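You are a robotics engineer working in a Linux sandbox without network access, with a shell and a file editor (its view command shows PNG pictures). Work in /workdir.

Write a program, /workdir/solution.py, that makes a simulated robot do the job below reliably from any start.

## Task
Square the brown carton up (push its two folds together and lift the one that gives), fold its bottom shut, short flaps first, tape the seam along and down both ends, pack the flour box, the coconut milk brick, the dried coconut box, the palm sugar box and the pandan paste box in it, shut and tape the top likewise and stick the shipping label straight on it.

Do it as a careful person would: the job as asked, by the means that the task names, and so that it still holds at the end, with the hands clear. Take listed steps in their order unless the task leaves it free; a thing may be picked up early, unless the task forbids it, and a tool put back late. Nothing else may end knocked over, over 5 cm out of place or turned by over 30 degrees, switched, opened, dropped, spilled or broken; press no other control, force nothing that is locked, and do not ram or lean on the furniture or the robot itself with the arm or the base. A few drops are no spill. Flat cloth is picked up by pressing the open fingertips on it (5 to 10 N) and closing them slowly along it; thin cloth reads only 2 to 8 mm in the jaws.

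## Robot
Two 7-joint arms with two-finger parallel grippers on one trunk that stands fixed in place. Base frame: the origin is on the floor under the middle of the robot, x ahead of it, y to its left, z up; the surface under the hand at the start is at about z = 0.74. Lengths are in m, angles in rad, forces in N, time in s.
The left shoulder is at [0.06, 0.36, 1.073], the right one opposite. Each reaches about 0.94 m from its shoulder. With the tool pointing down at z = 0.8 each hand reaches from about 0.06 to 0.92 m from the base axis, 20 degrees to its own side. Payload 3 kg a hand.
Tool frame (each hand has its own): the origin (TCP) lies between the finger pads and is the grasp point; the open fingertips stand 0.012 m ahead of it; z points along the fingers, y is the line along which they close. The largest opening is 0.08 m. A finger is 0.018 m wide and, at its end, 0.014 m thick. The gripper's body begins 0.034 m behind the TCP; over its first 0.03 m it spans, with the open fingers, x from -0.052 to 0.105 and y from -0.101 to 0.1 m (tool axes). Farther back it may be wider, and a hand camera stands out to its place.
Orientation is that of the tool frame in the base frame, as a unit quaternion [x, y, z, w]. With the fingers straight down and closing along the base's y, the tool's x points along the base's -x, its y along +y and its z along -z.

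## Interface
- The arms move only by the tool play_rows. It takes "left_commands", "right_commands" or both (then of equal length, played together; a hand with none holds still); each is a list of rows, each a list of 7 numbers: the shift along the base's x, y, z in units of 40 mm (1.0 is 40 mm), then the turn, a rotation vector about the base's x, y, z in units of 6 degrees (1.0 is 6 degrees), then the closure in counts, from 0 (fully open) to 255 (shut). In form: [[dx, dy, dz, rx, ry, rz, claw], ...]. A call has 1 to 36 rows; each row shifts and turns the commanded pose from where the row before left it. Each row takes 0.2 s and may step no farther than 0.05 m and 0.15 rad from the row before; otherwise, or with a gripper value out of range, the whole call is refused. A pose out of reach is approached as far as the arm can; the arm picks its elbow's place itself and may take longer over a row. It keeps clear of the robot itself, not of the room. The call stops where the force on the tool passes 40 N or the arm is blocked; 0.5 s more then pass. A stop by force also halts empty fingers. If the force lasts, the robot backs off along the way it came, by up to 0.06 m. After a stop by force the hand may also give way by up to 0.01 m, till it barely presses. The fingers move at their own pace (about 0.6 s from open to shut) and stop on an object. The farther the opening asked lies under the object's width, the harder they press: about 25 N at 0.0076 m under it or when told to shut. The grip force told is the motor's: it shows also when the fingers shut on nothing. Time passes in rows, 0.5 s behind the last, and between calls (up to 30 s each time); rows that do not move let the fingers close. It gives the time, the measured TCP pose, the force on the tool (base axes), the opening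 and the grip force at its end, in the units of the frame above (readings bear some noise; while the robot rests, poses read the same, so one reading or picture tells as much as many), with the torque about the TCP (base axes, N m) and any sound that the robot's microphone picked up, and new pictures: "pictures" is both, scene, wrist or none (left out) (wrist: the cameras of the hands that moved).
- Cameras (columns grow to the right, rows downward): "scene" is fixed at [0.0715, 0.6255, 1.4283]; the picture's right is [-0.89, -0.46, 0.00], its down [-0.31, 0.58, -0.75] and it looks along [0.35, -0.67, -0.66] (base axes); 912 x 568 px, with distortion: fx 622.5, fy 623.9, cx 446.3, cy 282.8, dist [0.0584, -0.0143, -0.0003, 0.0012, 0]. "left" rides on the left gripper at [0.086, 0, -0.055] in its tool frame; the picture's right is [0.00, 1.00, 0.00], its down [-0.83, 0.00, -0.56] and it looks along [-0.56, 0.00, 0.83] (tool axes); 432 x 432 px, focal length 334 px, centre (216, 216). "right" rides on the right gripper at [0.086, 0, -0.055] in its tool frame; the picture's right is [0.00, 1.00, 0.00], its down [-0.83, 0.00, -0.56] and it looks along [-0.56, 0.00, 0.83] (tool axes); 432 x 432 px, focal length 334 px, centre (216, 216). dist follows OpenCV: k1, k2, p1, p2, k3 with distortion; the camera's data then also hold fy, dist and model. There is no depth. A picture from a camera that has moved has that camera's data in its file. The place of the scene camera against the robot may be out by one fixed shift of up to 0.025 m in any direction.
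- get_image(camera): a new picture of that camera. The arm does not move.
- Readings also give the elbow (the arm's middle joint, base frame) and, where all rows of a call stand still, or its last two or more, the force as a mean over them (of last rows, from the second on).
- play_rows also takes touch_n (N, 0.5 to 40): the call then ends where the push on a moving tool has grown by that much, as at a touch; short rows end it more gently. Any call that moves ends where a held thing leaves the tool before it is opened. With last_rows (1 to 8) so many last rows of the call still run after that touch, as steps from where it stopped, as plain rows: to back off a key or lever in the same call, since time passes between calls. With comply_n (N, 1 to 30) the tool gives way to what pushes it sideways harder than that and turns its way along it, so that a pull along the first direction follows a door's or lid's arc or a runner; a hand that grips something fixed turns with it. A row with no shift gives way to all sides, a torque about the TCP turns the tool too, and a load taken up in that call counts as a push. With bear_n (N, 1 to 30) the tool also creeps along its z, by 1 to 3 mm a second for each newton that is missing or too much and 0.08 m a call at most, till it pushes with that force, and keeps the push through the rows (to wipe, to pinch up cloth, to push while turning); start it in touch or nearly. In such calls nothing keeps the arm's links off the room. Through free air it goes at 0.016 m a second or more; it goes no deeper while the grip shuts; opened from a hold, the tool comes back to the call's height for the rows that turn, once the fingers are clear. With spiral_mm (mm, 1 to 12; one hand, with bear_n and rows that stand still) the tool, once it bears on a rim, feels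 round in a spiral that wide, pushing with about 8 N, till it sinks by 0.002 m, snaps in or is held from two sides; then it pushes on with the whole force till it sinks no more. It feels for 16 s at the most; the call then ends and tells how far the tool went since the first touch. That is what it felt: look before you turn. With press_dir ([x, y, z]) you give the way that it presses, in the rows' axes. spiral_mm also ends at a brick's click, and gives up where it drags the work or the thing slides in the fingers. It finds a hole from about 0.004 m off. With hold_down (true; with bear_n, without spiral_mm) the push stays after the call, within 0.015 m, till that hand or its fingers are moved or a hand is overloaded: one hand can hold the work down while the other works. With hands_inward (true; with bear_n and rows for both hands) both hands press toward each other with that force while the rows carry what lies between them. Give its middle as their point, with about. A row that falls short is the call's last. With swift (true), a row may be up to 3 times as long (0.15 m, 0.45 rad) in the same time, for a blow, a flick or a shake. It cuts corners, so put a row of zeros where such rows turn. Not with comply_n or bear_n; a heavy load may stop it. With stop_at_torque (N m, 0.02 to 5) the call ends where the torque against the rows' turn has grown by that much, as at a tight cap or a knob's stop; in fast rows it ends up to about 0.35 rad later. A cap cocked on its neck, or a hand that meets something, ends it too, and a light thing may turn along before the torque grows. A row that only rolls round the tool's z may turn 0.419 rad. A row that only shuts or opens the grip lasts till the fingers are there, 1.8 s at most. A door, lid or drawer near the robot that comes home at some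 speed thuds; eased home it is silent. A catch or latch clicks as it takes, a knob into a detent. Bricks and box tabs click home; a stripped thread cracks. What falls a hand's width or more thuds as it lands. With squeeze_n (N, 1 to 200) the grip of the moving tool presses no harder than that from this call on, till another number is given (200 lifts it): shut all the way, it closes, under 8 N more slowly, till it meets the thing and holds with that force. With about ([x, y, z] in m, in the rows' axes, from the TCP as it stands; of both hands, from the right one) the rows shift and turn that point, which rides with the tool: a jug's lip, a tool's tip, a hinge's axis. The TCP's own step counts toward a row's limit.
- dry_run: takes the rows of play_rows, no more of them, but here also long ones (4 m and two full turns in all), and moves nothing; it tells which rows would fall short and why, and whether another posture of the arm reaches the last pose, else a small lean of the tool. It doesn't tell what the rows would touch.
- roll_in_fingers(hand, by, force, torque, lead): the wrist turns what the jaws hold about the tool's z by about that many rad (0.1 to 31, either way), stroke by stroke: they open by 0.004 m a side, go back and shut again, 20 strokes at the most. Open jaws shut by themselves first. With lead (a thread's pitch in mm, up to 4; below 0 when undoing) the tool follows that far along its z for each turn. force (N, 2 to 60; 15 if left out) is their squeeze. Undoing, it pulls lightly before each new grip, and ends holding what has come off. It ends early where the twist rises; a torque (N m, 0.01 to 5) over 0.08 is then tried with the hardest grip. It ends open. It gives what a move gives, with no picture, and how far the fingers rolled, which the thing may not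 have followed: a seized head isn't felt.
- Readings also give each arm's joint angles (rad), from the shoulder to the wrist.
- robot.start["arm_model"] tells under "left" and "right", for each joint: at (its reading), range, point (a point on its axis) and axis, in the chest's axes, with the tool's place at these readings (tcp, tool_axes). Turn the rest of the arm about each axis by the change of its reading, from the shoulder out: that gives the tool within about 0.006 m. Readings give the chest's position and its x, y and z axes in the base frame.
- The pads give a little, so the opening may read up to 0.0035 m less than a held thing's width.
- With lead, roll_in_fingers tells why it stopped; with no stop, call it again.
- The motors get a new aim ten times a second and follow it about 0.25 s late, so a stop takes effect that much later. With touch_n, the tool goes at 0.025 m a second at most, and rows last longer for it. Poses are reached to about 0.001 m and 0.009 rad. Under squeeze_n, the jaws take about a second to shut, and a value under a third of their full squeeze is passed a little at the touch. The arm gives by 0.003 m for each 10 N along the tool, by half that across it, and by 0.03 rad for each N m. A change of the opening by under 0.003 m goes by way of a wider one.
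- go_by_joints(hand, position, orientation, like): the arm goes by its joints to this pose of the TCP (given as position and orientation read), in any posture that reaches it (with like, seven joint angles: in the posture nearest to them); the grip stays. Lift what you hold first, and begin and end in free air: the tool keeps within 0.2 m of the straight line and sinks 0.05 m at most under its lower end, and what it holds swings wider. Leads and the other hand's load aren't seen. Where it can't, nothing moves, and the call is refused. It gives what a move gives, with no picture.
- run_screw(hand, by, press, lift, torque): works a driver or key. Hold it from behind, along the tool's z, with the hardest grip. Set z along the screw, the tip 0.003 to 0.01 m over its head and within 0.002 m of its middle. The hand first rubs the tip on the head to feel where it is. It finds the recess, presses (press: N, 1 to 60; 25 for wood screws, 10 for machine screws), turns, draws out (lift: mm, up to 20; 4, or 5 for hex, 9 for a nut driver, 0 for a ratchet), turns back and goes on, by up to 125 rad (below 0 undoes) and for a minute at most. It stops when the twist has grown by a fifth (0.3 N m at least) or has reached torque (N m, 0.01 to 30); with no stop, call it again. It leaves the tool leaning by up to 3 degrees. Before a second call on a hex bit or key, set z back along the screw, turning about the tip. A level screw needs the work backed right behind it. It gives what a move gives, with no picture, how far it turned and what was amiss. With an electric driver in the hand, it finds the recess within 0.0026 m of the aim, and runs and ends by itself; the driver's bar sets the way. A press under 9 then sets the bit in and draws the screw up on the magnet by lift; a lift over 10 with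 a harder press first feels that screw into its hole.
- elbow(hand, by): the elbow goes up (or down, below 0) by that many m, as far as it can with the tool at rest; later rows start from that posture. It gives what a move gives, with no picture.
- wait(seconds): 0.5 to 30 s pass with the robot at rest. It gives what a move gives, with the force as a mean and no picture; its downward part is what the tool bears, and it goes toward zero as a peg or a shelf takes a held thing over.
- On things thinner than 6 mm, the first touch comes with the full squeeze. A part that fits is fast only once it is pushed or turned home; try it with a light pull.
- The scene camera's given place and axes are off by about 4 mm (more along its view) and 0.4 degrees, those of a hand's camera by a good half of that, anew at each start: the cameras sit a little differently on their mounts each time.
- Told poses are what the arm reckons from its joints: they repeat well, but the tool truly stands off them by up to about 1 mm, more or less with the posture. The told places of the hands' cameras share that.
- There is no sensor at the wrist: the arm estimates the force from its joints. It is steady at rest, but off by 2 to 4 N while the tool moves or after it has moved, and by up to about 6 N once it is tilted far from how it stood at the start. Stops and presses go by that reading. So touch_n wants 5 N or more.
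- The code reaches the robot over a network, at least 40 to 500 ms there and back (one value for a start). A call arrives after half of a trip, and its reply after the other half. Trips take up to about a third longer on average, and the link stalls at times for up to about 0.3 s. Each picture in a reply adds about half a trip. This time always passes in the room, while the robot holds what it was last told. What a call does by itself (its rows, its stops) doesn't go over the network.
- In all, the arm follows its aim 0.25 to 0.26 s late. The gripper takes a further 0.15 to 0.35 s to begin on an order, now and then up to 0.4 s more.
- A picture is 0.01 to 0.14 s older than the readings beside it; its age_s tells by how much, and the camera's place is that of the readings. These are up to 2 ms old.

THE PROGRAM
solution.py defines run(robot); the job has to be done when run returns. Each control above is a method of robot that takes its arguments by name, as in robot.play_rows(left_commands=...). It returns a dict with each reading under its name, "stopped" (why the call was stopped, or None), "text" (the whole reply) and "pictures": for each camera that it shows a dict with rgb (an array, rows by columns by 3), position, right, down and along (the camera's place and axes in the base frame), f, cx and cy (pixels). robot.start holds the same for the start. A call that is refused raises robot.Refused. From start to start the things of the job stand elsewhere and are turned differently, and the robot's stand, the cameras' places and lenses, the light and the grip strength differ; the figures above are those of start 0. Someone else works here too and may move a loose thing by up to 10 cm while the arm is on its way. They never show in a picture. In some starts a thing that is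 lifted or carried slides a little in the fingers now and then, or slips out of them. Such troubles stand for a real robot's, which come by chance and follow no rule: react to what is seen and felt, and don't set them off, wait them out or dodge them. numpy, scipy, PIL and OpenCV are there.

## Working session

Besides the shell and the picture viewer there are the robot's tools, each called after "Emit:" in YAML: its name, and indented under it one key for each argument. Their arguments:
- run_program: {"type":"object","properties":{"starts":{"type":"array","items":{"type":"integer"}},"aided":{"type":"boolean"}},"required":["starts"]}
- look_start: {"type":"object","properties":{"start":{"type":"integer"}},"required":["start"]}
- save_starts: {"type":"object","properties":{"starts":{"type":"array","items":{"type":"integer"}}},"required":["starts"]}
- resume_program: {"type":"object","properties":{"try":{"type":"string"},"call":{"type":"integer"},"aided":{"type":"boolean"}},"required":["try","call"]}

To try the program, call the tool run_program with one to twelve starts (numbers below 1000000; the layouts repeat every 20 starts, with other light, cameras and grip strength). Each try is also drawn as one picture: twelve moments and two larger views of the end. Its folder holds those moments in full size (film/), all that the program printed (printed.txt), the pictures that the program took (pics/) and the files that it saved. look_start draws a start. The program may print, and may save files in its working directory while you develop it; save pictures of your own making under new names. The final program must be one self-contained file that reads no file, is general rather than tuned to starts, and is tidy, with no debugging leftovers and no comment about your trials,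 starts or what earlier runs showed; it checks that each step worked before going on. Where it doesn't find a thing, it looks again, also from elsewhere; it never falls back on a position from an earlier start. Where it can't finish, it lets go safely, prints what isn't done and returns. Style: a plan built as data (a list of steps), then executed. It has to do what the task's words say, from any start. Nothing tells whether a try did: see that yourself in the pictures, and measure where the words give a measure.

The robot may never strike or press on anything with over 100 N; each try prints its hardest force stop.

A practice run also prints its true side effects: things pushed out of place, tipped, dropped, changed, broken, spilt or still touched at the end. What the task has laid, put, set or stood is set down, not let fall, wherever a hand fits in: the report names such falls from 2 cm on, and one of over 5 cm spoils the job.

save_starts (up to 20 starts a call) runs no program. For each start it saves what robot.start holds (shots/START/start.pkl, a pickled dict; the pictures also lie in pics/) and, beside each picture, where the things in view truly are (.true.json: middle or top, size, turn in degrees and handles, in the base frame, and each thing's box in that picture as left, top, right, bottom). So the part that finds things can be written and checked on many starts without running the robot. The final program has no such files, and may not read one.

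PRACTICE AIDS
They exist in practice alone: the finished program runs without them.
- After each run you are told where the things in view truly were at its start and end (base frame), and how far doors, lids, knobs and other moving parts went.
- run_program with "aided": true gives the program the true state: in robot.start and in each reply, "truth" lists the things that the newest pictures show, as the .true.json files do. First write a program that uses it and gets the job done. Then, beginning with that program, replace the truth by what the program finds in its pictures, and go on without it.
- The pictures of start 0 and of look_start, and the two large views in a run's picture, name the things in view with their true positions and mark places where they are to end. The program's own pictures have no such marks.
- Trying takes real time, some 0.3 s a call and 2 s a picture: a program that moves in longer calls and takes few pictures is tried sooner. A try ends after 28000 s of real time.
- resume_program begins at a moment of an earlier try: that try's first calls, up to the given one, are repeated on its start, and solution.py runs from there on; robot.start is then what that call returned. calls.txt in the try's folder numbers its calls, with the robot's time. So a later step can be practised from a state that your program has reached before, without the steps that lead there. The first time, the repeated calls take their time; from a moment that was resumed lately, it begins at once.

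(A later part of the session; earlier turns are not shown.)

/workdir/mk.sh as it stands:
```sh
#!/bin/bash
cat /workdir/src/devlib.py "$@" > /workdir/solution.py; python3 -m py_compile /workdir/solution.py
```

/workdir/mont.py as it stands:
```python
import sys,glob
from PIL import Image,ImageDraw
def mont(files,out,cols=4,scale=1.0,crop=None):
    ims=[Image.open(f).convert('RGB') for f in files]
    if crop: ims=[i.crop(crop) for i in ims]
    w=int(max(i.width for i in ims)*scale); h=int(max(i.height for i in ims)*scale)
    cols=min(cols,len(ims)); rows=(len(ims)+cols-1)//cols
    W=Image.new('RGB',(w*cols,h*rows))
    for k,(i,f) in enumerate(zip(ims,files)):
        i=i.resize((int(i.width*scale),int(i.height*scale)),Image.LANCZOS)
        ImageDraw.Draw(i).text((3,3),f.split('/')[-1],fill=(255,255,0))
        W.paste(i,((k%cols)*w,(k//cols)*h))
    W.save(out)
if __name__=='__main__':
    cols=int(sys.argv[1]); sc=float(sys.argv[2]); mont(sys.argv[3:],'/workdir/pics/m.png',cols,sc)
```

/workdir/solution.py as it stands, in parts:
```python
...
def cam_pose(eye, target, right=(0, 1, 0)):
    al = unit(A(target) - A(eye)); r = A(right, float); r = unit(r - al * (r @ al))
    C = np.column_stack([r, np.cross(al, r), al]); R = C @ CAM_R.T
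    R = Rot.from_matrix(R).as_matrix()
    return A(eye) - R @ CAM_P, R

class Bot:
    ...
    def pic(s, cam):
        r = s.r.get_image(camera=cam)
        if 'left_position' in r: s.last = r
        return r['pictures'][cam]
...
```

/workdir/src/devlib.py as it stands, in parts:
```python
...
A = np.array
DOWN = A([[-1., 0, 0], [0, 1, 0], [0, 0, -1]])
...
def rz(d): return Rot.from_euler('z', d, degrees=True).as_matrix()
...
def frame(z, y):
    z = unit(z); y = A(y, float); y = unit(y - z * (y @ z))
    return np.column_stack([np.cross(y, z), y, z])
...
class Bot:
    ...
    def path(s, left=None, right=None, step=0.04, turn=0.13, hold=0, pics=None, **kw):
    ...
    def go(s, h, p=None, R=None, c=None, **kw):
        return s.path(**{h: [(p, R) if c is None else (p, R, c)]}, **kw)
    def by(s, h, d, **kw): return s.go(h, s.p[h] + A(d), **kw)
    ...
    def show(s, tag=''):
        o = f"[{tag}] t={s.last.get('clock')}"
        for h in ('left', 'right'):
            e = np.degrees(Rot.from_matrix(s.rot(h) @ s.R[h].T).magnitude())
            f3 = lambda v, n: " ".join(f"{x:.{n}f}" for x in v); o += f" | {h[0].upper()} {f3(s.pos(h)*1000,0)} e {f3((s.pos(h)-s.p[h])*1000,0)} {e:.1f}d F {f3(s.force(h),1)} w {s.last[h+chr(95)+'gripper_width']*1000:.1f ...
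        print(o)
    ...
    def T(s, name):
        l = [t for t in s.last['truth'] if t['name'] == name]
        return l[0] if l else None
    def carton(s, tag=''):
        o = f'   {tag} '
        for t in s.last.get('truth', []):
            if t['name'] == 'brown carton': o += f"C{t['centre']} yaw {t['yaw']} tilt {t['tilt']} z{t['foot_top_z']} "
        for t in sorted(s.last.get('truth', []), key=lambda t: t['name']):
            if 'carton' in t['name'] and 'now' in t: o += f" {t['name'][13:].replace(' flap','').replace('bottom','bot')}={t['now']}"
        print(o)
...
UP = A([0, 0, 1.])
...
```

Emit:
run_program:
  starts: [3]
  aided: true

```text
start 3: the program ran to its end; ended at 32 s after 15 calls; force stops 0; side effects: none; picture: runs/008_start3/film.png
truly, at the start (base frame, m): brown carton middle [0.433, -0.05, 0.742], turned -90.0 degrees; flour box middle [0.314, 0.239, 0.76], turned -96.0 degrees; brown carton inside top [0.388, -0.05, 0.828], turned -90.0 degrees; coconut milk brick middle [0.622, 0.135, 0.758], turned 12.0 degrees; dried coconut box middle [0.621, -0.005, 0.759], turned -92.0 degrees; palm sugar box middle [0.613, -0.292, 0.757], turned 107.0 degrees; pandan paste box middle [0.458, 0.262, 0.757], turned -138.0 degrees; shipping label middle [0.553, 0.24, 0.815], turned -90.0 degrees; carton leaflet middle [0.782, -0.135, 0.873], turned -90.0 degrees; brown carton back top flap middle [0.527, -0.22, 0.752], turned to 0.0 degrees (shut 90.0, open 0.0); label feeder middle [0.579, 0.24, 0.777], turned -90.0 degrees; brown carton back wall middle [0.433, -0.22, 0.752], turned to 178.0 degrees (shut 90.0, open 0.0); brown carton front top flap middle [0.527, -0.05, 0.742], turned to 0.0 degrees (shut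 90.0, open 0.0); wooden pusher middle [0.453, 0.375, 0.781], turned -90.0 degrees; brown carton left top flap middle [0.523, -0.015, 0.749], turned to 0.0 degrees (shut 90.0, open 0.0); red tape gun middle [0.462, -0.476, 0.769], turned 10.0 degrees
truly, at the end (base frame, m): brown carton middle [0.433, 0.017, 0.742], turned -90.0 degrees; flour box middle [0.314, 0.239, 0.76], turned -96.0 degrees; brown carton inside top [0.389, 0.017, 0.828], turned -90.0 degrees; coconut milk brick middle [0.622, 0.135, 0.758], turned 12.0 degrees; dried coconut box middle [0.621, -0.005, 0.759], turned -92.0 degrees; palm sugar box middle [0.613, -0.292, 0.757], turned 107.0 degrees; pandan paste box middle [0.458, 0.262, 0.757], turned -138.0 degrees; shipping label middle [0.553, 0.24, 0.815], turned -90.0 degrees; brown carton back wall middle [0.435, -0.153, 0.756], turned to 176.5 degrees (shut 90.0, open 0.0); brown carton back bottom flap middle [0.341, -0.153, 0.756], turned to 0.1 degrees (shut 90.0, open 0.0); brown carton back top flap middle [0.528, -0.152, 0.756], turned to 0.1 degrees (shut 90.0, open 0.0); wooden pusher middle [0.453, 0.375, 0.781], turned -90.0 degrees; brown carton front bottom flap middle [0.339, 0.016, 0.742], turned to 0.1 degrees (shut 90.0, open 0.0); brown carton front top flap middle [0.527, 0.018, 0.742], turned to 0.0 degrees (shut 90.0, open 0.0); brown carton left wall middle [0.433, 0.052, 0.751], turned to 3.5 degrees (shut 90.0, open 0.0); red tape gun middle [0.462, -0.476, 0.769], turned 10.0 degrees
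truly, parts that move: brown carton back top flap turns from 90 (shut) to 0 (open) degrees: 0 at the start, 0 to 0.1 on the way, 0.1 at the end; brown carton back wall turns from 90 (shut) to 0 (open) degrees: 178 at the start, 139.9 to 178 on the way, 176.5 at the end; brown carton front top flap turns from 90 (shut) to 0 (open) degrees: 0 at the start, 0 to 0 on the way, 0 at the end; brown carton left top flap turns from 90 (shut) to 0 (open) degrees: 0 at the start, 0 to 0.2 on the way, 0.2 at the end; brown carton left wall turns from 90 (shut) to 0 (open) degrees: 2 at the start, 2 to 40.1 on the way, 3.5 at the end; brown carton left bottom flap turns from 90 (shut) to 0 (open) degrees: 0 at the start, 0 to 0.2 on the way, 0.2 at the end; brown carton back bottom flap turns from 90 (shut) to 0 (open) degrees: 0 at the start, 0 to 0.1 on the way, 0.1 at the end; brown carton right wall turns from 90 (shut) to 0 (open) degrees: 40.1 at the start, 3.5 to 40.1 on the way, 3.5 at the end
```

```bash
cd /workdir; ./lg; R=$(ls -d runs/* | tail -1); python3 mont.py 3 0.6 $(ls $R/pics/*_scene.png | tail -6)
```

```text
[down] t=5.9 | L 434 85 755 e 1 0 -0 0.2d F 1.2 0.0 0.0 w 46.0 | R 433 -353 758 e -0 -0 1 0.1d F 2.1 -1.0 -0.5 w 46.0
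    C[0.433, -0.05, 0.742] yaw -90.0 tilt 0 z[0.74, 0.743]  back wall=178.0 left wall=2.0
STOPPED stopped in row 9 (right hand): the force on the tool changed by as much as was asked
[push] t=8.2 | L 434 87 755 e 1 2 -0 0.3d F -0.2 0.6 -0.1 w 46.0 | R 432 -341 758 e 0 0 0 0.0d F 1.5 -1.9 0.2 w 46.0
    C[0.433, -0.043, 0.742] yaw -90.0 tilt 0 z[0.74, 0.744]  back wall=178.0 left wall=2.0
[push] t=12.9 | L 434 94 755 e 2 10 -0 0.5d F -0.8 20.1 3.5 w 46.0 | R 431 -332 769 e -1 -8 -1 0.5d F 1.9 -23.6 1.6 w 46.0
    C[0.433, -0.035, 0.742] yaw -90.0 tilt 0 z[0.74, 0.743]  back wall=174.2 left wall=5.9
[42] t=16.1 | L 434 88 755 e 1 4 -0 0.3d F 0.1 5.5 -1.1 w 46.0 | R 432 -298 858 e 0 -1 0 0.1d F 0.5 -3.2 0.7 w 46.0
    C[0.434, -0.043, 0.746] yaw -90.0 tilt 2 z[0.74, 0.752]  back wall=139.9 left wall=40.1 right wall=40.1
[left off] t=18.1 | L 434 97 754 e 1 2 -1 0.2d F -0.1 1.3 -0.8 w 46.0 | R 432 -297 857 e 0 -0 -0 0.1d F 1.6 0.5 0.1 w 46.0
    C[0.433, -0.034, 0.753] yaw -90.0 tilt 5 z[0.74, 0.765]  back wall=148.3 left wall=31.7 right wall=31.7
    C[0.433, -0.019, 0.758] yaw -90.0 tilt 8 z[0.74, 0.776]  back bot=0.1 back top=0.1 back wall=157.7 left bot=0.2 left top=0.2 left wall=22.3 right wall=22.3
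[55] t=25.2 | L 402 332 1050 e 2 2 0 0.3d F -0.6 0.4 0.5 w 46.0 | R 432 -268 882 e 0 0 0 0.1d F 0.5 1.8 -0.2 w 46.0
    C[0.433, 0.017, 0.742] yaw -90.0 tilt 0 z[0.74, 0.743]  back bot=0.1 back top=0.1 back wall=176.5 front bot=0.1 right wall=3.5
[70] t=27.2 | L 402 332 1050 e 2 2 0 0.3d F 0.3 0.4 0.3 w 46.0 | R 432 -228 901 e 0 0 -0 0.2d F 0.4 1.9 1.0 w 46.0
    C[0.433, 0.017, 0.742] yaw -90.0 tilt 0 z[0.74, 0.743]  back bot=0.1 back top=0.1 back wall=176.5 front bot=0.1 right wall=3.5
[90] t=29.2 | L 402 332 1050 e 2 2 0 0.3d F -0.2 0.3 0.2 w 46.0 | R 432 -170 910 e 0 1 -0 0.2d F 2.1 0.7 -0.4 w 46.0
    C[0.433, 0.017, 0.742] yaw -90.0 tilt 0 z[0.74, 0.743]  back bot=0.1 back top=0.1 back wall=176.5 front bot=0.1 left wall=3.5 right wall=3.5
    C[0.433, 0.017, 0.742] yaw -90.0 tilt 0 z[0.74, 0.743]  back bot=0.1 back top=0.1 back wall=176.5 front bot=0.1 left wall=3.5
```

View /workdir/pics/m.png

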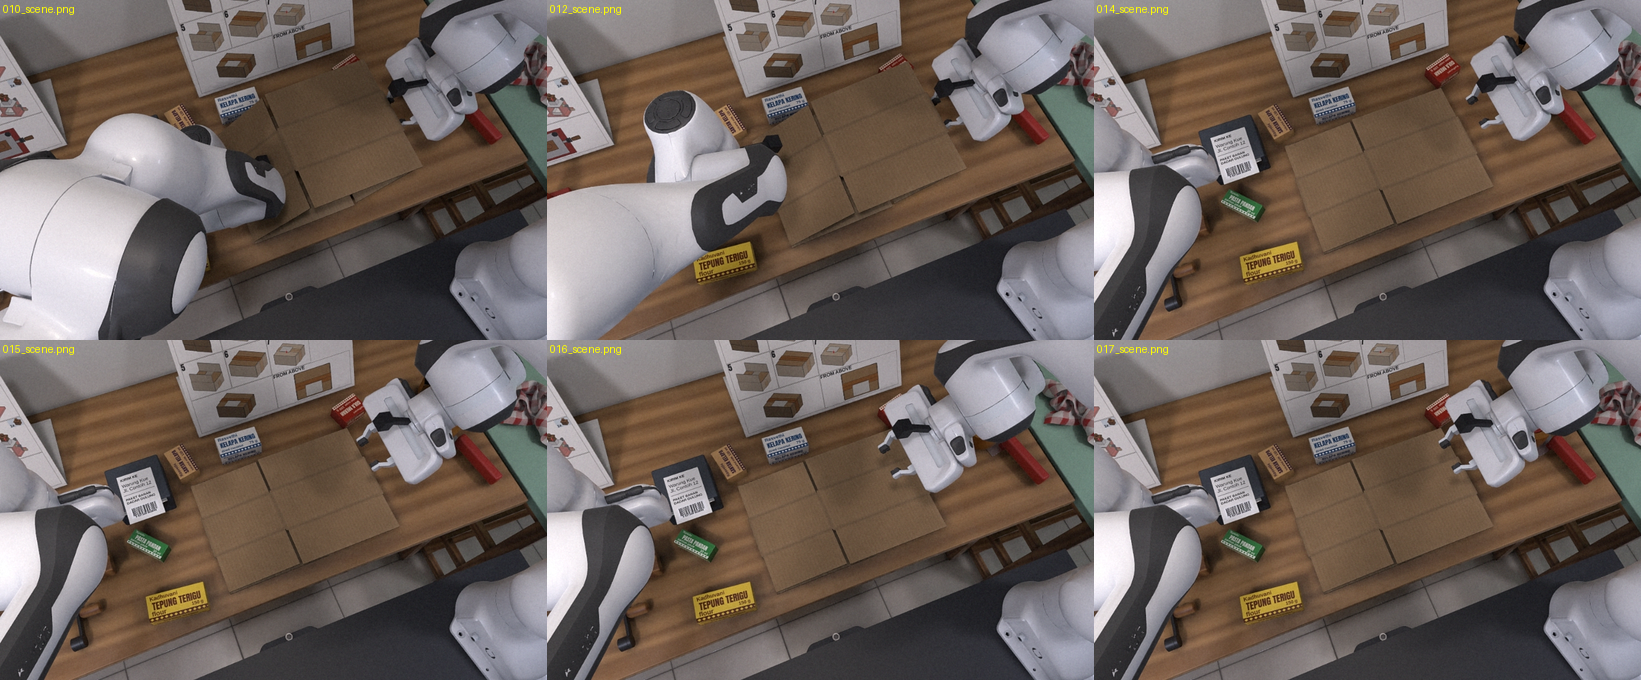

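```bash
cd /workdir; cat > exp/a4.py <<'E'
def run(robot):
    b = Bot(robot)
    t = b.T('brown carton'); c = A(t['centre']); c[2] = 0.74; yaw = t['yaw']
    u = rz(yaw) @ A([1,0,0]); v = np.cross(UP, u)
    P = lambda s, z, w=0: c + u*s + UP*z + v*w
    sd = lambda a: np.sin(np.radians(a)); cd = lambda a: np.cos(np.radians(a))
    zl = u*sd(8) - UP*cd(8)
    RL = frame(zl, v); RR = frame(zl, v)
    pL = P(-0.12-0.013, 0.003) - zl*0.012
    pR = P(0.29+0.009+0.006, 0.005) - zl*0.012
    b.path(left=[(pL+UP*0.12, RL, 110)], right=[(pR+UP*0.12, RR, 110)])
    b.path(left=[(pL+UP*0.01, RL)], right=[(pR+UP*0.01, RR)], step=0.03)
    b.path(left=[(pL, RL)], right=[(pR, RR)], step=0.004, hold=1); b.show('down'); b.carton()
    b.by('right', -u*0.03, step=0.002, touch_n=7); b.show('push'); b.carton()
    p0 = b.p['right'].copy()
    b.by('right', -u*0.005, step=0.002)
    b.by('right', UP*0.012, step=0.003)
    b.by('right', -u*0.012, step=0.002, hold=2); b.show('push'); b.carton()
    K = A([0.009, 0, 0.006]); k0 = p0 + RR @ K
    KL = A([-0.009, 0, 0.012]); l0 = pL + RL @ KL
    def pose(a, off=0.003):
        t = np.interp(a, [10, 60, 120], [-8, -5, 0])
        R = frame(-u*sd(t) - UP*cd(t), v)
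        k = k0 - u*off + u*0.17*(cd(a)-cd(2)) + UP*(0.17*(sd(a)-sd(2)))
        return k - R @ K, R
    def lpose(a):
        t = np.interp(a, [10, 50], [8, 20]); R = frame(u*sd(t) - UP*cd(t), v)
        back = max(0, 0.028 - 0.064*cd(a)/sd(a))
        return l0 + UP*0.018*(sd(t)-sd(8)) - u*back - R @ KL, R
    def sweep(a0, a1, pics=None):
        n = max(2, int(abs(a1-a0)/3)); aa = np.linspace(a0, a1, n+1)[1:]
        b.path(right=[pose(a) for a in aa], left=[lpose(a) for a in aa], hold=3, pics=pics); b.show(a1); b.carton()
    seq = [10, 30, 50, 65, 80, 90, 80, 70, 60, 50, 70, 90, 100, 110, 100, 90, 80, 70, 60]
    for a0, a1 in zip(seq, seq[1:]): sweep(a0, a1, 'scene' if a1 in (30, 65, 90, 110) else None)
    b.by('right', u*0.03, step=0.005, hold=3, pics='both'); b.carton()
E
./mk.sh exp/a4.py
```

```text
(no output)
```

Emit:
run_program:
  starts: [3]
  aided: true

```text
start 3: the program ran to its end; ended at 50 s after 26 calls; force stops 0; side effects: none; picture: runs/009_start3/film.png
truly, at the start (base frame, m): brown carton middle [0.433, -0.05, 0.742], turned -90.0 degrees; flour box middle [0.314, 0.239, 0.76], turned -96.0 degrees; brown carton inside top [0.388, -0.05, 0.828], turned -90.0 degrees; coconut milk brick middle [0.622, 0.135, 0.758], turned 12.0 degrees; dried coconut box middle [0.621, -0.005, 0.759], turned -92.0 degrees; palm sugar box middle [0.613, -0.292, 0.757], turned 107.0 degrees; pandan paste box middle [0.458, 0.262, 0.757], turned -138.0 degrees; shipping label middle [0.553, 0.24, 0.815], turned -90.0 degrees; carton leaflet middle [0.782, -0.135, 0.873], turned -90.0 degrees; brown carton back top flap middle [0.527, -0.22, 0.752], turned to 0.0 degrees (shut 90.0, open 0.0); label feeder middle [0.579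, 0.24, 0.777], turned -90.0 degrees; brown carton back wall middle [0.433, -0.22, 0.752], turned to 178.0 degrees (shut 90.0, open 0.0); brown carton front top flap middle [0.527, -0.05, 0.742], turned to 0.0 degrees (shut 90.0, open 0.0); wooden pusher middle [0.453, 0.375, 0.781], turned -90.0 degrees; brown carton left top flap middle [0.523, -0.015, 0.749], turned to 0.0 degrees (shut 90.0, open 0.0); red tape gun middle [0.462, -0.476, 0.769], turned 10.0 degrees
truly, at the end (base frame, m): brown carton middle [0.435, -0.046, 0.742], turned -90.0 degrees; flour box middle [0.314, 0.239, 0.76], turned -96.0 degrees; brown carton inside top [0.39, -0.047, 0.828], turned -90.0 degrees; coconut milk brick middle [0.622, 0.135, 0.758], turned 12.0 degrees; dried coconut box middle [0.621, -0.005, 0.759], turned -92.0 degrees; palm sugar box middle [0.613, -0.292, 0.757], turned 107.0 degrees; pandan paste box middle [0.461, 0.288, 0.757], turned -144.0 degrees; shipping label middle [0.553, 0.24, 0.815], turned -90.0 degrees; brown carton left wall middle [0.435, 0.019, 0.809], turned to 48.8 degrees (shut 90.0, open 0.0); brown carton left bottom flap middle [0.345, 0.019, 0.809], turned to 0.0 degrees (shut 90.0, open 0.0); brown carton left top flap middle [0.525, 0.019, 0.809], turned to 0.0 degrees (shut 90.0, open 0.0); brown carton back wall middle [0.435, -0.158, 0.873], turned to 131.2 degrees (shut 90.0, open 0.0); brown carton right bottom flap middle [0.345, -0.224, 0.806], turned to -0.0 degrees (shut 90.0, open 0.0); brown carton back bottom flap middle [0.341, -0.158, 0.873], turned to 0.0 degrees (shut 90.0, open 0.0); brown carton back top flap middle [0.529, -0.158, 0.873], turned to 0.0 degrees (shut 90.0, open 0.0); brown carton front bottom flap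 middle [0.341, -0.047, 0.742], turned to 0.1 degrees (shut 90.0, open 0.0)
truly, parts that move: brown carton back top flap turns from 90 (shut) to 0 (open) degrees: 0 at the start, 0 to 0 on the way, 0 at the end; brown carton back wall turns from 90 (shut) to 0 (open) degrees: 178 at the start, 62 to 178 on the way, 131.2 at the end; brown carton front top flap turns from 90 (shut) to 0 (open) degrees: 0 at the start, 0 to 0 on the way, 0 at the end; brown carton left top flap turns from 90 (shut) to 0 (open) degrees: 0 at the start, 0 to 0 on the way, 0 at the end; brown carton left wall turns from 90 (shut) to 0 (open) degrees: 2 at the start, 2 to 118 on the way, 48.8 at the end; brown carton left bottom flap turns from 90 (shut) to 0 (open) degrees: 0 at the start, 0 to 0 on the way, 0 at the end; brown carton back bottom flap turns from 90 (shut) to 0 (open) degrees: 0 at the start, 0 to 0 on the way, 0 at the end; brown carton front bottom flap turns from 90 (shut) to 0 (open) degrees: 0 at the start, 0 to 0.1 on the way, 0.1 at the end
```

```bash
cd /workdir; ./lg | sed 's/ w 46..//g; s/ back wall=[0-9.]*//' | paste - - | cut -c1-230 | tail -23
```

```text
[down] t=5.9 | L 433 84 754 e 0 -0 -0 0.1d F 1.3 0.0 0.5 | R 433 -353 758 e -0 0 1 0.3d F 2.3 -0.6 -1.1	    C[0.433, -0.05, 0.742] yaw -90.0 tilt 0 z[0.74, 0.743]  left wall=2.0
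STOPPED stopped in row 9 (right hand): the force on the tool changed by as much as was asked	[push] t=8.2 | L 433 86 754 e 0 2 -0 0.1d F 0.6 0.1 1.1 | R 432 -342 758 e 0 0 0 0.0d F 1.3 -1.5 -0.2
    C[0.434, -0.044, 0.742] yaw -90.0 tilt 0 z[0.74, 0.743]  left wall=2.0	[push] t=12.8 | L 434 94 754 e 1 9 -0 0.6d F -0.3 20.4 3.2 | R 431 -332 769 e -1 -8 -1 0.4d F 2.2 -23.8 1.8
    C[0.434, -0.036, 0.742] yaw -90.0 tilt 0 z[0.74, 0.744]  left wall=5.8	[30] t=15.2 | L 433 90 754 e 0 4 -1 0.7d F -1.0 6.3 -1.0 | R 432 -319 836 e 0 -3 -1 0.3d F 1.6 -5.9 0.4
    C[0.434, -0.042, 0.742] yaw -90.0 tilt 0 z[0.74, 0.744]  front bot=0.1 left wall=29.7	[50] t=17.6 | L 433 91 756 e 0 4 -0 0.4d F -0.9 8.8 -2.3 | R 433 -280 884 e 1 -2 2 0.2d F 0.9 -7.2 5.5
    C[0.434, -0.042, 0.744] yaw -90.0 tilt 1 z[0.74, 0.748]  front bot=0.1 left wall=51.7	[65] t=19.8 | L 434 89 756 e 1 2 -0 0.1d F -0.6 4.1 -1.8 | R 432 -242 905 e 0 -1 -0 0.3d F 2.5 -3.5 0.8
    C[0.434, -0.045, 0.744] yaw -90.0 tilt 1 z[0.74, 0.748]  left wall=68.5 right wall=68.5	[80] t=22.0 | L 434 105 757 e 1 2 1 0.3d F 1.0 1.4 0.3 | R 432 -199 919 e -0 -0 -0 0.1d F 1.0 -1.2 0.0
    C[0.434, -0.038, 0.743] yaw -90.0 tilt 1 z[0.74, 0.746]  left wall=79.6 right wall=79.6	[90] t=23.8 | L 433 117 756 e 0 2 0 0.2d F -0.4 2.5 1.5 | R 432 -169 920 e 1 -0 -1 0.4d F 1.3 -3.1 -0.5
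    C[0.434, -0.042, 0.742] yaw -90.0 tilt 0 z[0.74, 0.745]  left wall=91.2 right wall=91.2	[80] t=25.6 | L 434 105 756 e 1 2 0 0.2d F -0.7 0.9 0.3 | R 433 -199 919 e 1 -0 -0 0.3d F 0.3 -0.8 0.2
    C[0.434, -0.04, 0.743] yaw -90.0 tilt 1 z[0.74, 0.746]  left wall=80.4 right wall=80.4	[70] t=27.3 | L 433 93 756 e 0 2 0 0.2d F -0.1 0.8 0.1 | R 432 -228 911 e 1 -0 -1 0.3d F 0.0 -0.3 1.0
    C[0.434, -0.042, 0.742] yaw -90.0 tilt 0 z[0.74, 0.745]  left wall=71.2 right wall=71.2	[60] t=29.0 | L 434 89 756 e 1 2 -0 0.1d F -1.1 1.0 1.1 | R 432 -254 898 e 0 -0 -1 0.3d F 2.7 -0.2 -0.5
    C[0.433, -0.046, 0.742] yaw -90.0 tilt 0 z[0.74, 0.744]  left wall=63.3 right wall=63.3	[50] t=30.8 | L 434 89 756 e 1 2 -1 0.1d F -0.7 1.0 0.1 | R 432 -279 881 e 0 -0 -1 0.4d F -0.1 1.1 -1.0
    C[0.433, -0.046, 0.742] yaw -90.0 tilt 0 z[0.74, 0.743]  left wall=53.3 right wall=53.3	[70] t=33.1 | L 433 94 756 e 0 2 -0 0.2d F -0.3 -0.8 1.0 | R 432 -227 911 e 0 -0 -1 0.3d F 2.0 -0.4 -1.4
    C[0.434, -0.042, 0.744] yaw -90.0 tilt 1 z[0.74, 0.747]  left wall=70.7 right wall=70.7	[90] t=35.5 | L 433 117 756 e 0 3 0 0.3d F 0.3 1.7 2.4 | R 432 -170 920 e 0 -0 -1 0.3d F 2.6 -1.5 -0.9
    C[0.434, -0.041, 0.743] yaw -90.0 tilt 1 z[0.74, 0.747]  left wall=90.2 right wall=90.2	[100] t=37.3 | L 434 128 756 e 1 2 -0 0.2d F -0.8 0.3 -1.3 | R 432 -140 918 e 0 -0 -0 0.4d F 1.6 -1.7 0.0
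    C[0.435, -0.046, 0.742] yaw -90.0 tilt 0 z[0.74, 0.745]  left wall=103.4 right wall=103.4	[110] t=39.0 | L 432 138 756 e -1 0 -0 1.0d F 0.0 -4.4 -0.5 | R 433 -111 910 e 1 -0 -1 0.2d F 2.1 -3.5 2.2
    C[0.434, -0.054, 0.746] yaw -90.0 tilt 2 z[0.74, 0.752]  left wall=118.0 right wall=118.0	[100] t=40.8 | L 433 127 756 e 0 1 -0 0.1d F 0.8 1.0 -0.5 | R 433 -140 918 e 1 -0 -0 0.2d F 1.1 1.9 0.6
    C[0.435, -0.047, 0.742] yaw -90.0 tilt 0 z[0.74, 0.743]  left wall=103.4 right wall=103.4	[90] t=42.6 | L 433 117 756 e 0 2 -1 0.1d F 0.5 0.7 -1.5 | R 432 -169 921 e 0 0 -1 0.4d F 2.2 2.0 0.7
    C[0.435, -0.046, 0.742] yaw -90.0 tilt 0 z[0.74, 0.743]  front bot=0.1 left wall=92.8	[80] t=44.4 | L 433 105 756 e 0 2 -0 0.1d F 0.1 0.0 0.0 | R 432 -199 918 e 0 -0 -1 0.4d F 2.3 -0.9 -1.9
    C[0.435, -0.045, 0.742] yaw -90.0 tilt 0 z[0.74, 0.743]  front bot=0.1 left wall=82.6	[70] t=46.1 | L 433 93 756 e 0 2 -0 0.1d F -0.2 -0.2 0.1 | R 432 -227 911 e -0 -0 -1 0.4d F 0.5 -0.5 -0.6
    C[0.435, -0.045, 0.742] yaw -90.0 tilt 0 z[0.74, 0.743]  front bot=0.1 left wall=72.5	[60] t=47.9 | L 433 88 756 e 0 2 -0 0.1d F -1.9 0.2 1.4 w 45.9 | R 432 -254 899 e 1 -0 -0 0.6d F -0.3 0.6 -0.4
    C[0.435, -0.046, 0.742] yaw -90.0 tilt 0 z[0.74, 0.743]  front bot=0.1 left wall=63.3	    C[0.435, -0.046, 0.742] yaw -90.0 tilt 0 z[0.74, 0.743]  front bot=0.1 left wall=48.8
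```

```bash
cd /workdir; cat > exp/a5.py <<'E'
def run(robot):
    b = Bot(robot)
    t = b.T('brown carton'); c = A(t['centre']); c[2] = 0.74; yaw = t['yaw']
    u = rz(yaw) @ A([1,0,0]); v = np.cross(UP, u)
    P = lambda s, z, w=0: c + u*s + UP*z + v*w
    sd = lambda a: np.sin(np.radians(a)); cd = lambda a: np.cos(np.radians(a))
    zl = u*sd(8) - UP*cd(8)
    RL = frame(zl, v); RR = frame(zl, v)
    pL = P(-0.12-0.013, 0.003) - zl*0.012
    pR = P(0.29+0.009+0.006, 0.005) - zl*0.012
    b.path(left=[(pL+UP*0.12, RL, 110)], right=[(pR+UP*0.12, RR, 110)])
    b.path(left=[(pL+UP*0.01, RL)], right=[(pR+UP*0.01, RR)], step=0.03)
    b.path(left=[(pL, RL)], right=[(pR, RR)], step=0.004, hold=1)
    b.by('right', -u*0.03, step=0.002, touch_n=7)
    p0 = b.p['right'].copy()
    b.by('right', -u*0.005, step=0.002)
    b.by('right', UP*0.012, step=0.003)
    b.by('right', -u*0.012, step=0.002, hold=2)
    K = A([0.009, 0, 0.006]); k0 = p0 + RR @ K
    KL = A([-0.009, 0, 0.012]); l0 = pL + RL @ KL
    sh = lambda a: np.interp(a, [30, 90], [0, 0.13])
    def pose(a, off=0.003, dz=0):
        t = np.interp(a, [10, 60, 120], [-8, -5, 0])
        R = frame(-u*sd(t) - UP*cd(t), v)
        k = k0 - u*off + u*(sh(a) + 0.17*(cd(a)-cd(2))) + UP*(0.17*(sd(a)-sd(2)) + dz)
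        return k - R @ K, R
    def lpose(a):
        t = np.interp(a, [10, 50], [8, 20]); R = frame(u*sd(t) - UP*cd(t), v)
        back = max(0, 0.028 - 0.064*cd(a)/sd(a))
        return l0 + UP*0.018*(sd(t)-sd(8)) + u*(sh(a)-back) - R @ KL, R
    def sweep(a0, a1, pics=None):
        n = max(2, int(abs(a1-a0)/3)); aa = np.linspace(a0, a1, n+1)[1:]
        b.path(right=[pose(a) for a in aa], left=[lpose(a) for a in aa], hold=3, pics=pics); b.show(a1); b.carton()
    sweep(10, 90, 'scene'); sweep(90, 112, 'scene')
    for k in range(2): b.last = robot.wait(seconds=30); b.show('wait'); b.carton()
    def back(a0, a1):
        aa = np.arange(a0, a1-1, -3)
        b.path(right=[(pose(a)[0] + u*(0.13-sh(a)), pose(a)[1]) for a in aa], hold=3, pics='scene'); b.show(a1); b.carton()
    back(112, 80); back(80, 60); back(60, 45)
    b.last = robot.wait(seconds=20); b.show('wait'); b.carton()
E
./mk.sh exp/a5.py
```

```text
(no output)
```

Emit:
run_program:
  starts: [3]
  aided: true

```text
start 3: the program ran to its end; ended at 112 s after 15 calls; force stops 0; side effects: none; picture: runs/010_start3/film.png
truly, at the start (base frame, m): brown carton middle [0.433, -0.05, 0.742], turned -90.0 degrees; flour box middle [0.314, 0.239, 0.76], turned -96.0 degrees; brown carton inside top [0.388, -0.05, 0.828], turned -90.0 degrees; coconut milk brick middle [0.622, 0.135, 0.758], turned 12.0 degrees; dried coconut box middle [0.621, -0.005, 0.759], turned -92.0 degrees; palm sugar box middle [0.613, -0.292, 0.757], turned 107.0 degrees; pandan paste box middle [0.458, 0.262, 0.757], turned -138.0 degrees; shipping label middle [0.553, 0.24, 0.815], turned -90.0 degrees; carton leaflet middle [0.782, -0.135, 0.873], turned -90.0 degrees; brown carton back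 top flap middle [0.527, -0.22, 0.752], turned to 0.0 degrees (shut 90.0, open 0.0); label feeder middle [0.579, 0.24, 0.777], turned -90.0 degrees; brown carton back wall middle [0.433, -0.22, 0.752], turned to 178.0 degrees (shut 90.0, open 0.0); brown carton front top flap middle [0.527, -0.05, 0.742], turned to 0.0 degrees (shut 90.0, open 0.0); wooden pusher middle [0.453, 0.375, 0.781], turned -90.0 degrees; brown carton left top flap middle [0.523, -0.015, 0.749], turned to 0.0 degrees (shut 90.0, open 0.0); red tape gun middle [0.462, -0.476, 0.769], turned 10.0 degrees
truly, at the end (base frame, m): brown carton middle [0.432, -0.175, 0.742], turned -90.0 degrees; flour box middle [0.314, 0.239, 0.76], turned -96.0 degrees; coconut milk brick middle [0.622, 0.135, 0.758], turned 12.0 degrees; dried coconut box middle [0.621, -0.005, 0.759], turned -92.0 degrees; palm sugar box middle [0.613, -0.292, 0.757], turned 107.0 degrees; pandan paste box middle [0.458, 0.262, 0.757], turned -138.0 degrees; shipping label middle [0.553, 0.24, 0.815], turned -90.0 degrees; brown carton right wall middle [0.431, -0.333, 0.82], turned to 64.5 degrees (shut 90.0, open 0.0); brown carton left wall middle [0.432, -0.09, 0.821], turned to 64.5 degrees (shut 90.0, open 0.0); red tape gun middle [0.462, -0.476, 0.769], turned 10.0 degrees; brown carton right bottom flap middle [0.341, -0.333, 0.819], turned to 0.0 degrees (shut 90.0, open 0.0); brown carton left top flap middle [0.522, -0.09, 0.821], turned to -0.0 degrees (shut 90.0, open 0.0); brown carton left bottom flap middle [0.342, -0.089, 0.821], turned to -0.0 degrees (shut 90.0, open 0.0); brown carton back wall middle [0.431, -0.248, 0.899], turned to 115.5 degrees (shut 90.0, open 0.0); brown carton back top flap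 middle [0.525, -0.248, 0.899], turned to 0.0 degrees (shut 90.0, open 0.0); brown carton back bottom flap middle [0.338, -0.248, 0.899], turned to 0.0 degrees (shut 90.0, open 0.0)
truly, parts that move: brown carton back top flap turns from 90 (shut) to 0 (open) degrees: 0 at the start, 0 to 0 on the way, 0 at the end; brown carton back wall turns from 90 (shut) to 0 (open) degrees: 178 at the start, 60.9 to 178 on the way, 115.5 at the end; brown carton front top flap turns from 90 (shut) to 0 (open) degrees: 0 at the start, 0 to 0.1 on the way, 0.1 at the end; brown carton left top flap turns from 90 (shut) to 0 (open) degrees: 0 at the start, 0 to 0 on the way, -0 at the end; brown carton left wall turns from 90 (shut) to 0 (open) degrees: 2 at the start, 2 to 119.1 on the way, 64.5 at the end; brown carton left bottom flap turns from 90 (shut) to 0 (open) degrees: 0 at the start, 0 to 0 on the way, -0 at the end; brown carton back bottom flap turns from 90 (shut) to 0 (open) degrees: 0 at the start, 0 to 0 on the way, 0 at the end; brown carton front bottom flap turns from 90 (shut) to 0 (open) degrees: 0 at the start, 0 to 0 on the way, 0 at the end
```

```bash
cd /workdir; ./lg | sed 's/ w 46..//g; s/ back wall=[0-9.]*//' | tail -n +2 | paste - - | cut -c1-230 | tail -23; cat runs/010*/calls.txt | tr '\n' ';'
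```

```text
[90] t=19.3 | L 434 -13 757 e 1 2 1 0.5d F -0.5 4.0 0.7 | R 432 -299 921 e 1 -0 -0 0.2d F 0.6 -3.1 -0.3	    C[0.434, -0.172, 0.742] yaw -90.0 tilt 0 z[0.74, 0.744]  left wall=91.3 right wall=91.3
[112] t=22.0 | L 434 13 756 e 1 2 -0 0.4d F 1.2 2.5 -2.7 | R 432 -236 909 e 0 -0 0 0.4d F 1.2 -1.3 1.4	    C[0.432, -0.179, 0.746] yaw -90.0 tilt 2 z[0.74, 0.753]  left wall=118.6 right wall=118.6
[wait] t=52.6 | L 433 13 756 e 0 2 -0 0.4d F 1.2 1.8 -2.1 | R 432 -236 909 e 0 -0 0 0.4d F 1.3 -1.3 0.6	    C[0.432, -0.18, 0.747] yaw -90.0 tilt 2 z[0.74, 0.753]  left wall=119.0 right wall=119.0
[wait] t=83.2 | L 433 12 756 e -0 2 -0 0.4d F 1.2 1.7 -1.9 | R 432 -236 909 e 0 -0 0 0.4d F 0.7 -1.1 0.5	    C[0.432, -0.181, 0.747] yaw -90.0 tilt 2 z[0.74, 0.753]  left wall=119.1 right wall=119.1
[80] t=86.5 | L 433 12 756 e -0 2 -0 0.3d F 0.4 0.2 -0.9 | R 432 -323 919 e 0 0 -0 0.2d F 1.8 0.9 0.0	    C[0.432, -0.175, 0.742] yaw -90.0 tilt 0 z[0.74, 0.743]  left wall=84.7 right wall=84.7
[60] t=89.1 | L 433 12 756 e -0 2 -0 0.3d F -0.9 0.0 -0.5 | R 432 -378 901 e 1 0 -0 0.4d F 0.9 0.1 0.3	    C[0.432, -0.175, 0.742] yaw -90.0 tilt 0 z[0.74, 0.743]  front top=0.1 left wall=64.9
[45] t=91.5 | L 433 12 756 e -0 2 -0 0.3d F -1.5 -0.1 0.0 | R 432 -419 872 e 0 -0 -0 0.5d F 1.0 0.5 -1.4	    C[0.432, -0.175, 0.742] yaw -90.0 tilt 0 z[0.74, 0.743]  front top=0.1 left wall=64.5
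[wait] t=112.1 | L 433 12 756 e -0 2 -0 0.3d F -1.7 -0.1 -0.3 | R 432 -419 872 e 0 -0 -0 0.5d F 1.9 0.4 -1.6	    C[0.432, -0.175, 0.742] yaw -90.0 tilt 0 z[0.74, 0.743]  front top=0.1 left wall=64.5
1 3.3 s play_rows;2 4.7 s play_rows;3 6.0 s play_rows;4 8.3 s play_rows;5 9.4 s play_rows;6 10.8 s play_rows;7 12.9 s play_rows;8 19.3 s play_rows;9 22.0 s play_rows;10 52.6 s wait;11 83.2 s wait;12 86.5 s play_rows;13 89.1 s play_rows;14 91.5 s play_rows;15 112.1 s wait;
```

```bash
cd /workdir; cat > exp/a6.py <<'E'
def run(robot):
    b = Bot(robot); b.c = {'left': 110, 'right': 110}
    u = A([0,-1.,0]); v = A([1.,0,0])
    sd = lambda a: np.sin(np.radians(a)); cd = lambda a: np.cos(np.radians(a))
    b.show('s'); b.carton()
    b.path(right=[(b.p['right']+UP*0.012+u*0.001, None), (b.p['right']+UP*0.012-u*0.03, None), (b.p['right']+UP*0.004-u*0.03, None)], hold=3); b.show('hop'); b.carton()
    def ang(): return (b.T('brown carton left wall') or b.T('brown carton right wall'))['now']
    def sweep(a0, a1, pics='scene', pre=0.0):
        n = max(2, int(abs(a1-a0)/2)); aa = np.linspace(a0, a1, n+1)[1:]; p = b.p['right'].copy()
        b.path(right=[(p + u*0.17*(cd(a)-cd(a0)) + UP*(0.17*(sd(a)-sd(a0))-pre), None) for a in aa], hold=3, pics=pics); b.show(a1); b.carton()
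    b.by('right', -UP*0.002, hold=3); b.show('press'); b.carton()
    b.by('left', -u*0.05+UP*0.02, step=0.01); b.go('left', [0.4,0.3,1.05], DOWN, pics='scene'); b.show('left away'); b.carton()
    a = ang()
    def rest(top):
        p = b.p['right'].copy()
        sweep(top, 100); q = b.p['right'].copy()
        b.by('right', UP*0.01, step=0.002, hold=3); b.show('up'); b.carton()
        b.last = robot.wait(seconds=5); b.carton('rest')
    sweep(a, 135); sweep(135, 150)
    rest(150)
E
./mk.sh exp/a6.py
```

```text
(no output)
```

Emit:
resume_program:
  try: "runs/010_start3"
  call: 9
  aided: true

```text
start 3: the program ran to its end; ended at 52 s after 9 calls; force stops 2, the hardest at 57 N; side effects: none; picture: runs/011_start3/film.png
truly, at the start (base frame, m): brown carton middle [0.433, -0.05, 0.742], turned -90.0 degrees; flour box middle [0.314, 0.239, 0.76], turned -96.0 degrees; brown carton inside top [0.388, -0.05, 0.828], turned -90.0 degrees; coconut milk brick middle [0.622, 0.135, 0.758], turned 12.0 degrees; dried coconut box middle [0.621, -0.005, 0.759], turned -92.0 degrees; palm sugar box middle [0.613, -0.292, 0.757], turned 107.0 degrees; pandan paste box middle [0.458, 0.262, 0.757], turned -138.0 degrees; shipping label middle [0.553, 0.24, 0.815], turned -90.0 degrees; carton leaflet middle [0.782, -0.135, 0.873], turned -90.0 degrees; brown carton back top flap middle [0.527, -0.22, 0.752], turned to 0.0 degrees (shut 90.0, open 0.0); label feeder middle [0.579, 0.24, 0.777], turned -90.0 degrees; brown carton back wall middle [0.433, -0.22, 0.752], turned to 178.0 degrees (shut 90.0, open 0.0); brown carton front top flap middle [0.527, -0.05, 0.742], turned to 0.0 degrees (shut 90.0, open 0.0); wooden pusher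 middle [0.453, 0.375, 0.781], turned -90.0 degrees; brown carton left top flap middle [0.523, -0.015, 0.749], turned to 0.0 degrees (shut 90.0, open 0.0); red tape gun middle [0.462, -0.476, 0.769], turned 10.0 degrees
truly, at the end (base frame, m): brown carton middle [0.433, -0.156, 0.742], turned -89.0 degrees; flour box middle [0.314, 0.239, 0.76], turned -96.0 degrees; coconut milk brick middle [0.622, 0.135, 0.758], turned 12.0 degrees; dried coconut box middle [0.621, -0.005, 0.759], turned -92.0 degrees; pandan paste box middle [0.458, 0.262, 0.757], turned -138.0 degrees; shipping label middle [0.553, 0.24, 0.815], turned -90.0 degrees; brown carton back wall middle [0.434, -0.177, 0.914], turned to 97.0 degrees (shut 90.0, open 0.0); brown carton back bottom flap middle [0.34, -0.179, 0.914], turned to 0.0 degrees (shut 90.0, open 0.0); brown carton back top flap middle [0.528, -0.175, 0.914], turned to 0.0 degrees (shut 90.0, open 0.0); brown carton right bottom flap middle [0.346, -0.29, 0.828], turned to -0.0 degrees (shut 90.0, open 0.0); brown carton front bottom flap middle [0.34, -0.158, 0.742], turned to 0.6 degrees (shut 90.0, open 0.0); brown carton left wall middle [0.432, -0.045, 0.828], turned to 83.0 degrees (shut 90.0, open 0.0); red tape gun middle [0.462, -0.476, 0.769], turned 10.0 degrees; brown carton front top flap middle [0.527, -0.155, 0.742], turned to 0.2 degrees (shut 90.0, open 0.0); brown carton left bottom flap middle [0.342, -0.046, 0.828], turned to -0.0 degrees (shut 90.0, open 0.0); brown carton left top flap middle [0.522, -0.043, 0.828], turned to -0.0 degrees (shut 90.0, open 0.0)
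truly, parts that move: brown carton back top flap turns from 90 (shut) to 0 (open) degrees: 0 at the start, 0 to 0 on the way, 0 at the end; brown carton back wall turns from 90 (shut) to 0 (open) degrees: 178 at the start, 45 to 178 on the way, 97 at the end; brown carton front top flap turns from 90 (shut) to 0 (open) degrees: 0 at the start, 0 to 0.2 on the way, 0.2 at the end; brown carton left top flap turns from 90 (shut) to 0 (open) degrees: 0 at the start, 0 to 0 on the way, -0 at the end; brown carton left wall turns from 90 (shut) to 0 (open) degrees: 2 at the start, 2 to 135 on the way, 83 at the end; brown carton left bottom flap turns from 90 (shut) to 0 (open) degrees: 0 at the start, 0 to 0 on the way, -0 at the end; brown carton back bottom flap turns from 90 (shut) to 0 (open) degrees: 0 at the start, 0 to 0 on the way, 0 at the end; brown carton front bottom flap turns from 90 (shut) to 0 (open) degrees: 0 at the start, 0 to 0.6 on the way, 0.6 at the end
```

```bash
cd /workdir; ./lg | sed 's/ w 46..//g' | cut -c1-230 | tail -23
```

```text
[s] t=22.0 | L 434 13 756 e 0 0 0 0.0d F 1.2 2.5 -2.7 | R 432 -236 909 e 0 0 0 0.0d F 1.2 -1.3 1.4
    C[0.432, -0.179, 0.746] yaw -90.0 tilt 2 z[0.74, 0.753]  back wall=61.4 left wall=118.6 right wall=118.6
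STOPPED stopped in row 4 (left hand): the force on the tool passed its limit at 57 N (the readings are from after the stop)
[hop] t=23.4 | L 434 14 759 e 0 1 3 7.0d F -3.0 2.7 -1.1 | R 430 -219 914 e 0 0 0 0.0d F 1.9 -3.1 -1.9
    C[0.435, -0.171, 0.751] yaw -91.0 tilt 3 z[0.743, 0.76]  back wall=59.3 left wall=120.7 right wall=120.7
[press] t=24.7 | L 433 12 762 e -1 -1 6 6.3d F 0.1 4.3 -0.9 | R 430 -220 912 e 0 -1 -0 0.8d F 1.3 -3.7 -1.0
    C[0.435, -0.176, 0.753] yaw -90.0 tilt 4 z[0.742, 0.764]  back wall=56.9 left wall=123.1 right wall=123.1
[left away] t=30.9 | L 399 297 1056 e -1 -3 6 5.7d F 0.5 -0.3 0.0 | R 430 -219 912 e -0 -1 0 0.7d F 0.6 1.4 0.4
    C[0.431, -0.166, 0.742] yaw -90.0 tilt 0 z[0.74, 0.743]  back wall=63.8 front bot=0.6 front top=0.2 left wall=116.2 right wall=116.2
[135] t=36.4 | L 399 297 1056 e -1 -3 6 5.7d F 1.0 0.3 0.6 | R 430 -174 880 e -0 -0 0 0.8d F -0.2 1.2 2.3
    C[0.432, -0.166, 0.742] yaw -90.0 tilt 0 z[0.74, 0.743]  back wall=45.1 front bot=0.6 front top=0.1 left wall=134.9
STOPPED stopped in row 4 (right hand): the force on the tool passed its limit at 53 N (the readings are from after the stop)
[150] t=37.8 | L 399 298 1056 e -1 -2 6 5.7d F 0.8 0.9 0.8 | R 433 -166 880 e 0 0 0 0.0d F 0.4 1.7 4.4
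    C[0.432, -0.158, 0.742] yaw -90.0 tilt 0 z[0.74, 0.743]  back wall=45.0 front bot=0.6 front top=0.2 left wall=135.0
[100] t=43.9 | L 399 297 1056 e -1 -3 6 5.7d F 0.7 -0.3 0.3 | R 432 -284 960 e -0 -0 -2 0.3d F 0.8 -0.1 -1.8
    C[0.433, -0.156, 0.742] yaw -89.0 tilt 0 z[0.74, 0.743]  back wall=97.0 front bot=0.6 front top=0.2 left wall=83.0
[up] t=46.1 | L 399 297 1056 e -1 -3 6 5.7d F 0.4 -0.4 0.2 | R 433 -284 971 e 1 -0 -1 0.3d F 0.7 -0.8 -1.1
    C[0.433, -0.156, 0.742] yaw -89.0 tilt 0 z[0.74, 0.743]  back wall=97.0 front bot=0.6 front top=0.2 left wall=83.0
   rest C[0.433, -0.156, 0.742] yaw -89.0 tilt 0 z[0.74, 0.743]  back wall=97.0 front bot=0.6 front top=0.2 left wall=83.0
```

```bash
cd /workdir
cat > exp/e3.py <<'E'
def run(robot):
    b = Bot(robot)
    def look(h, eye, tgt, right=(0,1,0)):
        p, R = cam_pose(eye, tgt, right)
        r = b.go(h, p, R, pics='wrist'); b.show('look')
    P0 = A([0.45,-0.2,0.98])
    b.go('right', P0, DOWN)
    look('left', [0.43,0.10,1.03], P0+[-0.02,0,0.06], (-1,0,0)); b.pic('left')
    look('left', [0.43,0.02,1.03], P0+[-0.02,0,0.04], (-1,0,0))
    b.go('right', P0, rz(90)@DOWN); b.show('r'); b.pic('left')
    b.go('right', P0+[0,-0.06,0], rz(90)@DOWN); b.show('r'); b.pic('left')
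    b.go('right', P0, DOWN, 255)
    look('left', [0.44,-0.07,0.99], P0+[-0.0,0,0.0], (-1,0,0))
    b.go('right', P0, rz(90)@DOWN, 200); b.show('r'); b.pic('left')
    b.go('right', P0+[0,-0.15,0], rz(90)@DOWN, 200); b.show('r'); b.pic('left')
E
./mk.sh exp/e3.py
```

```text
(no output)
```

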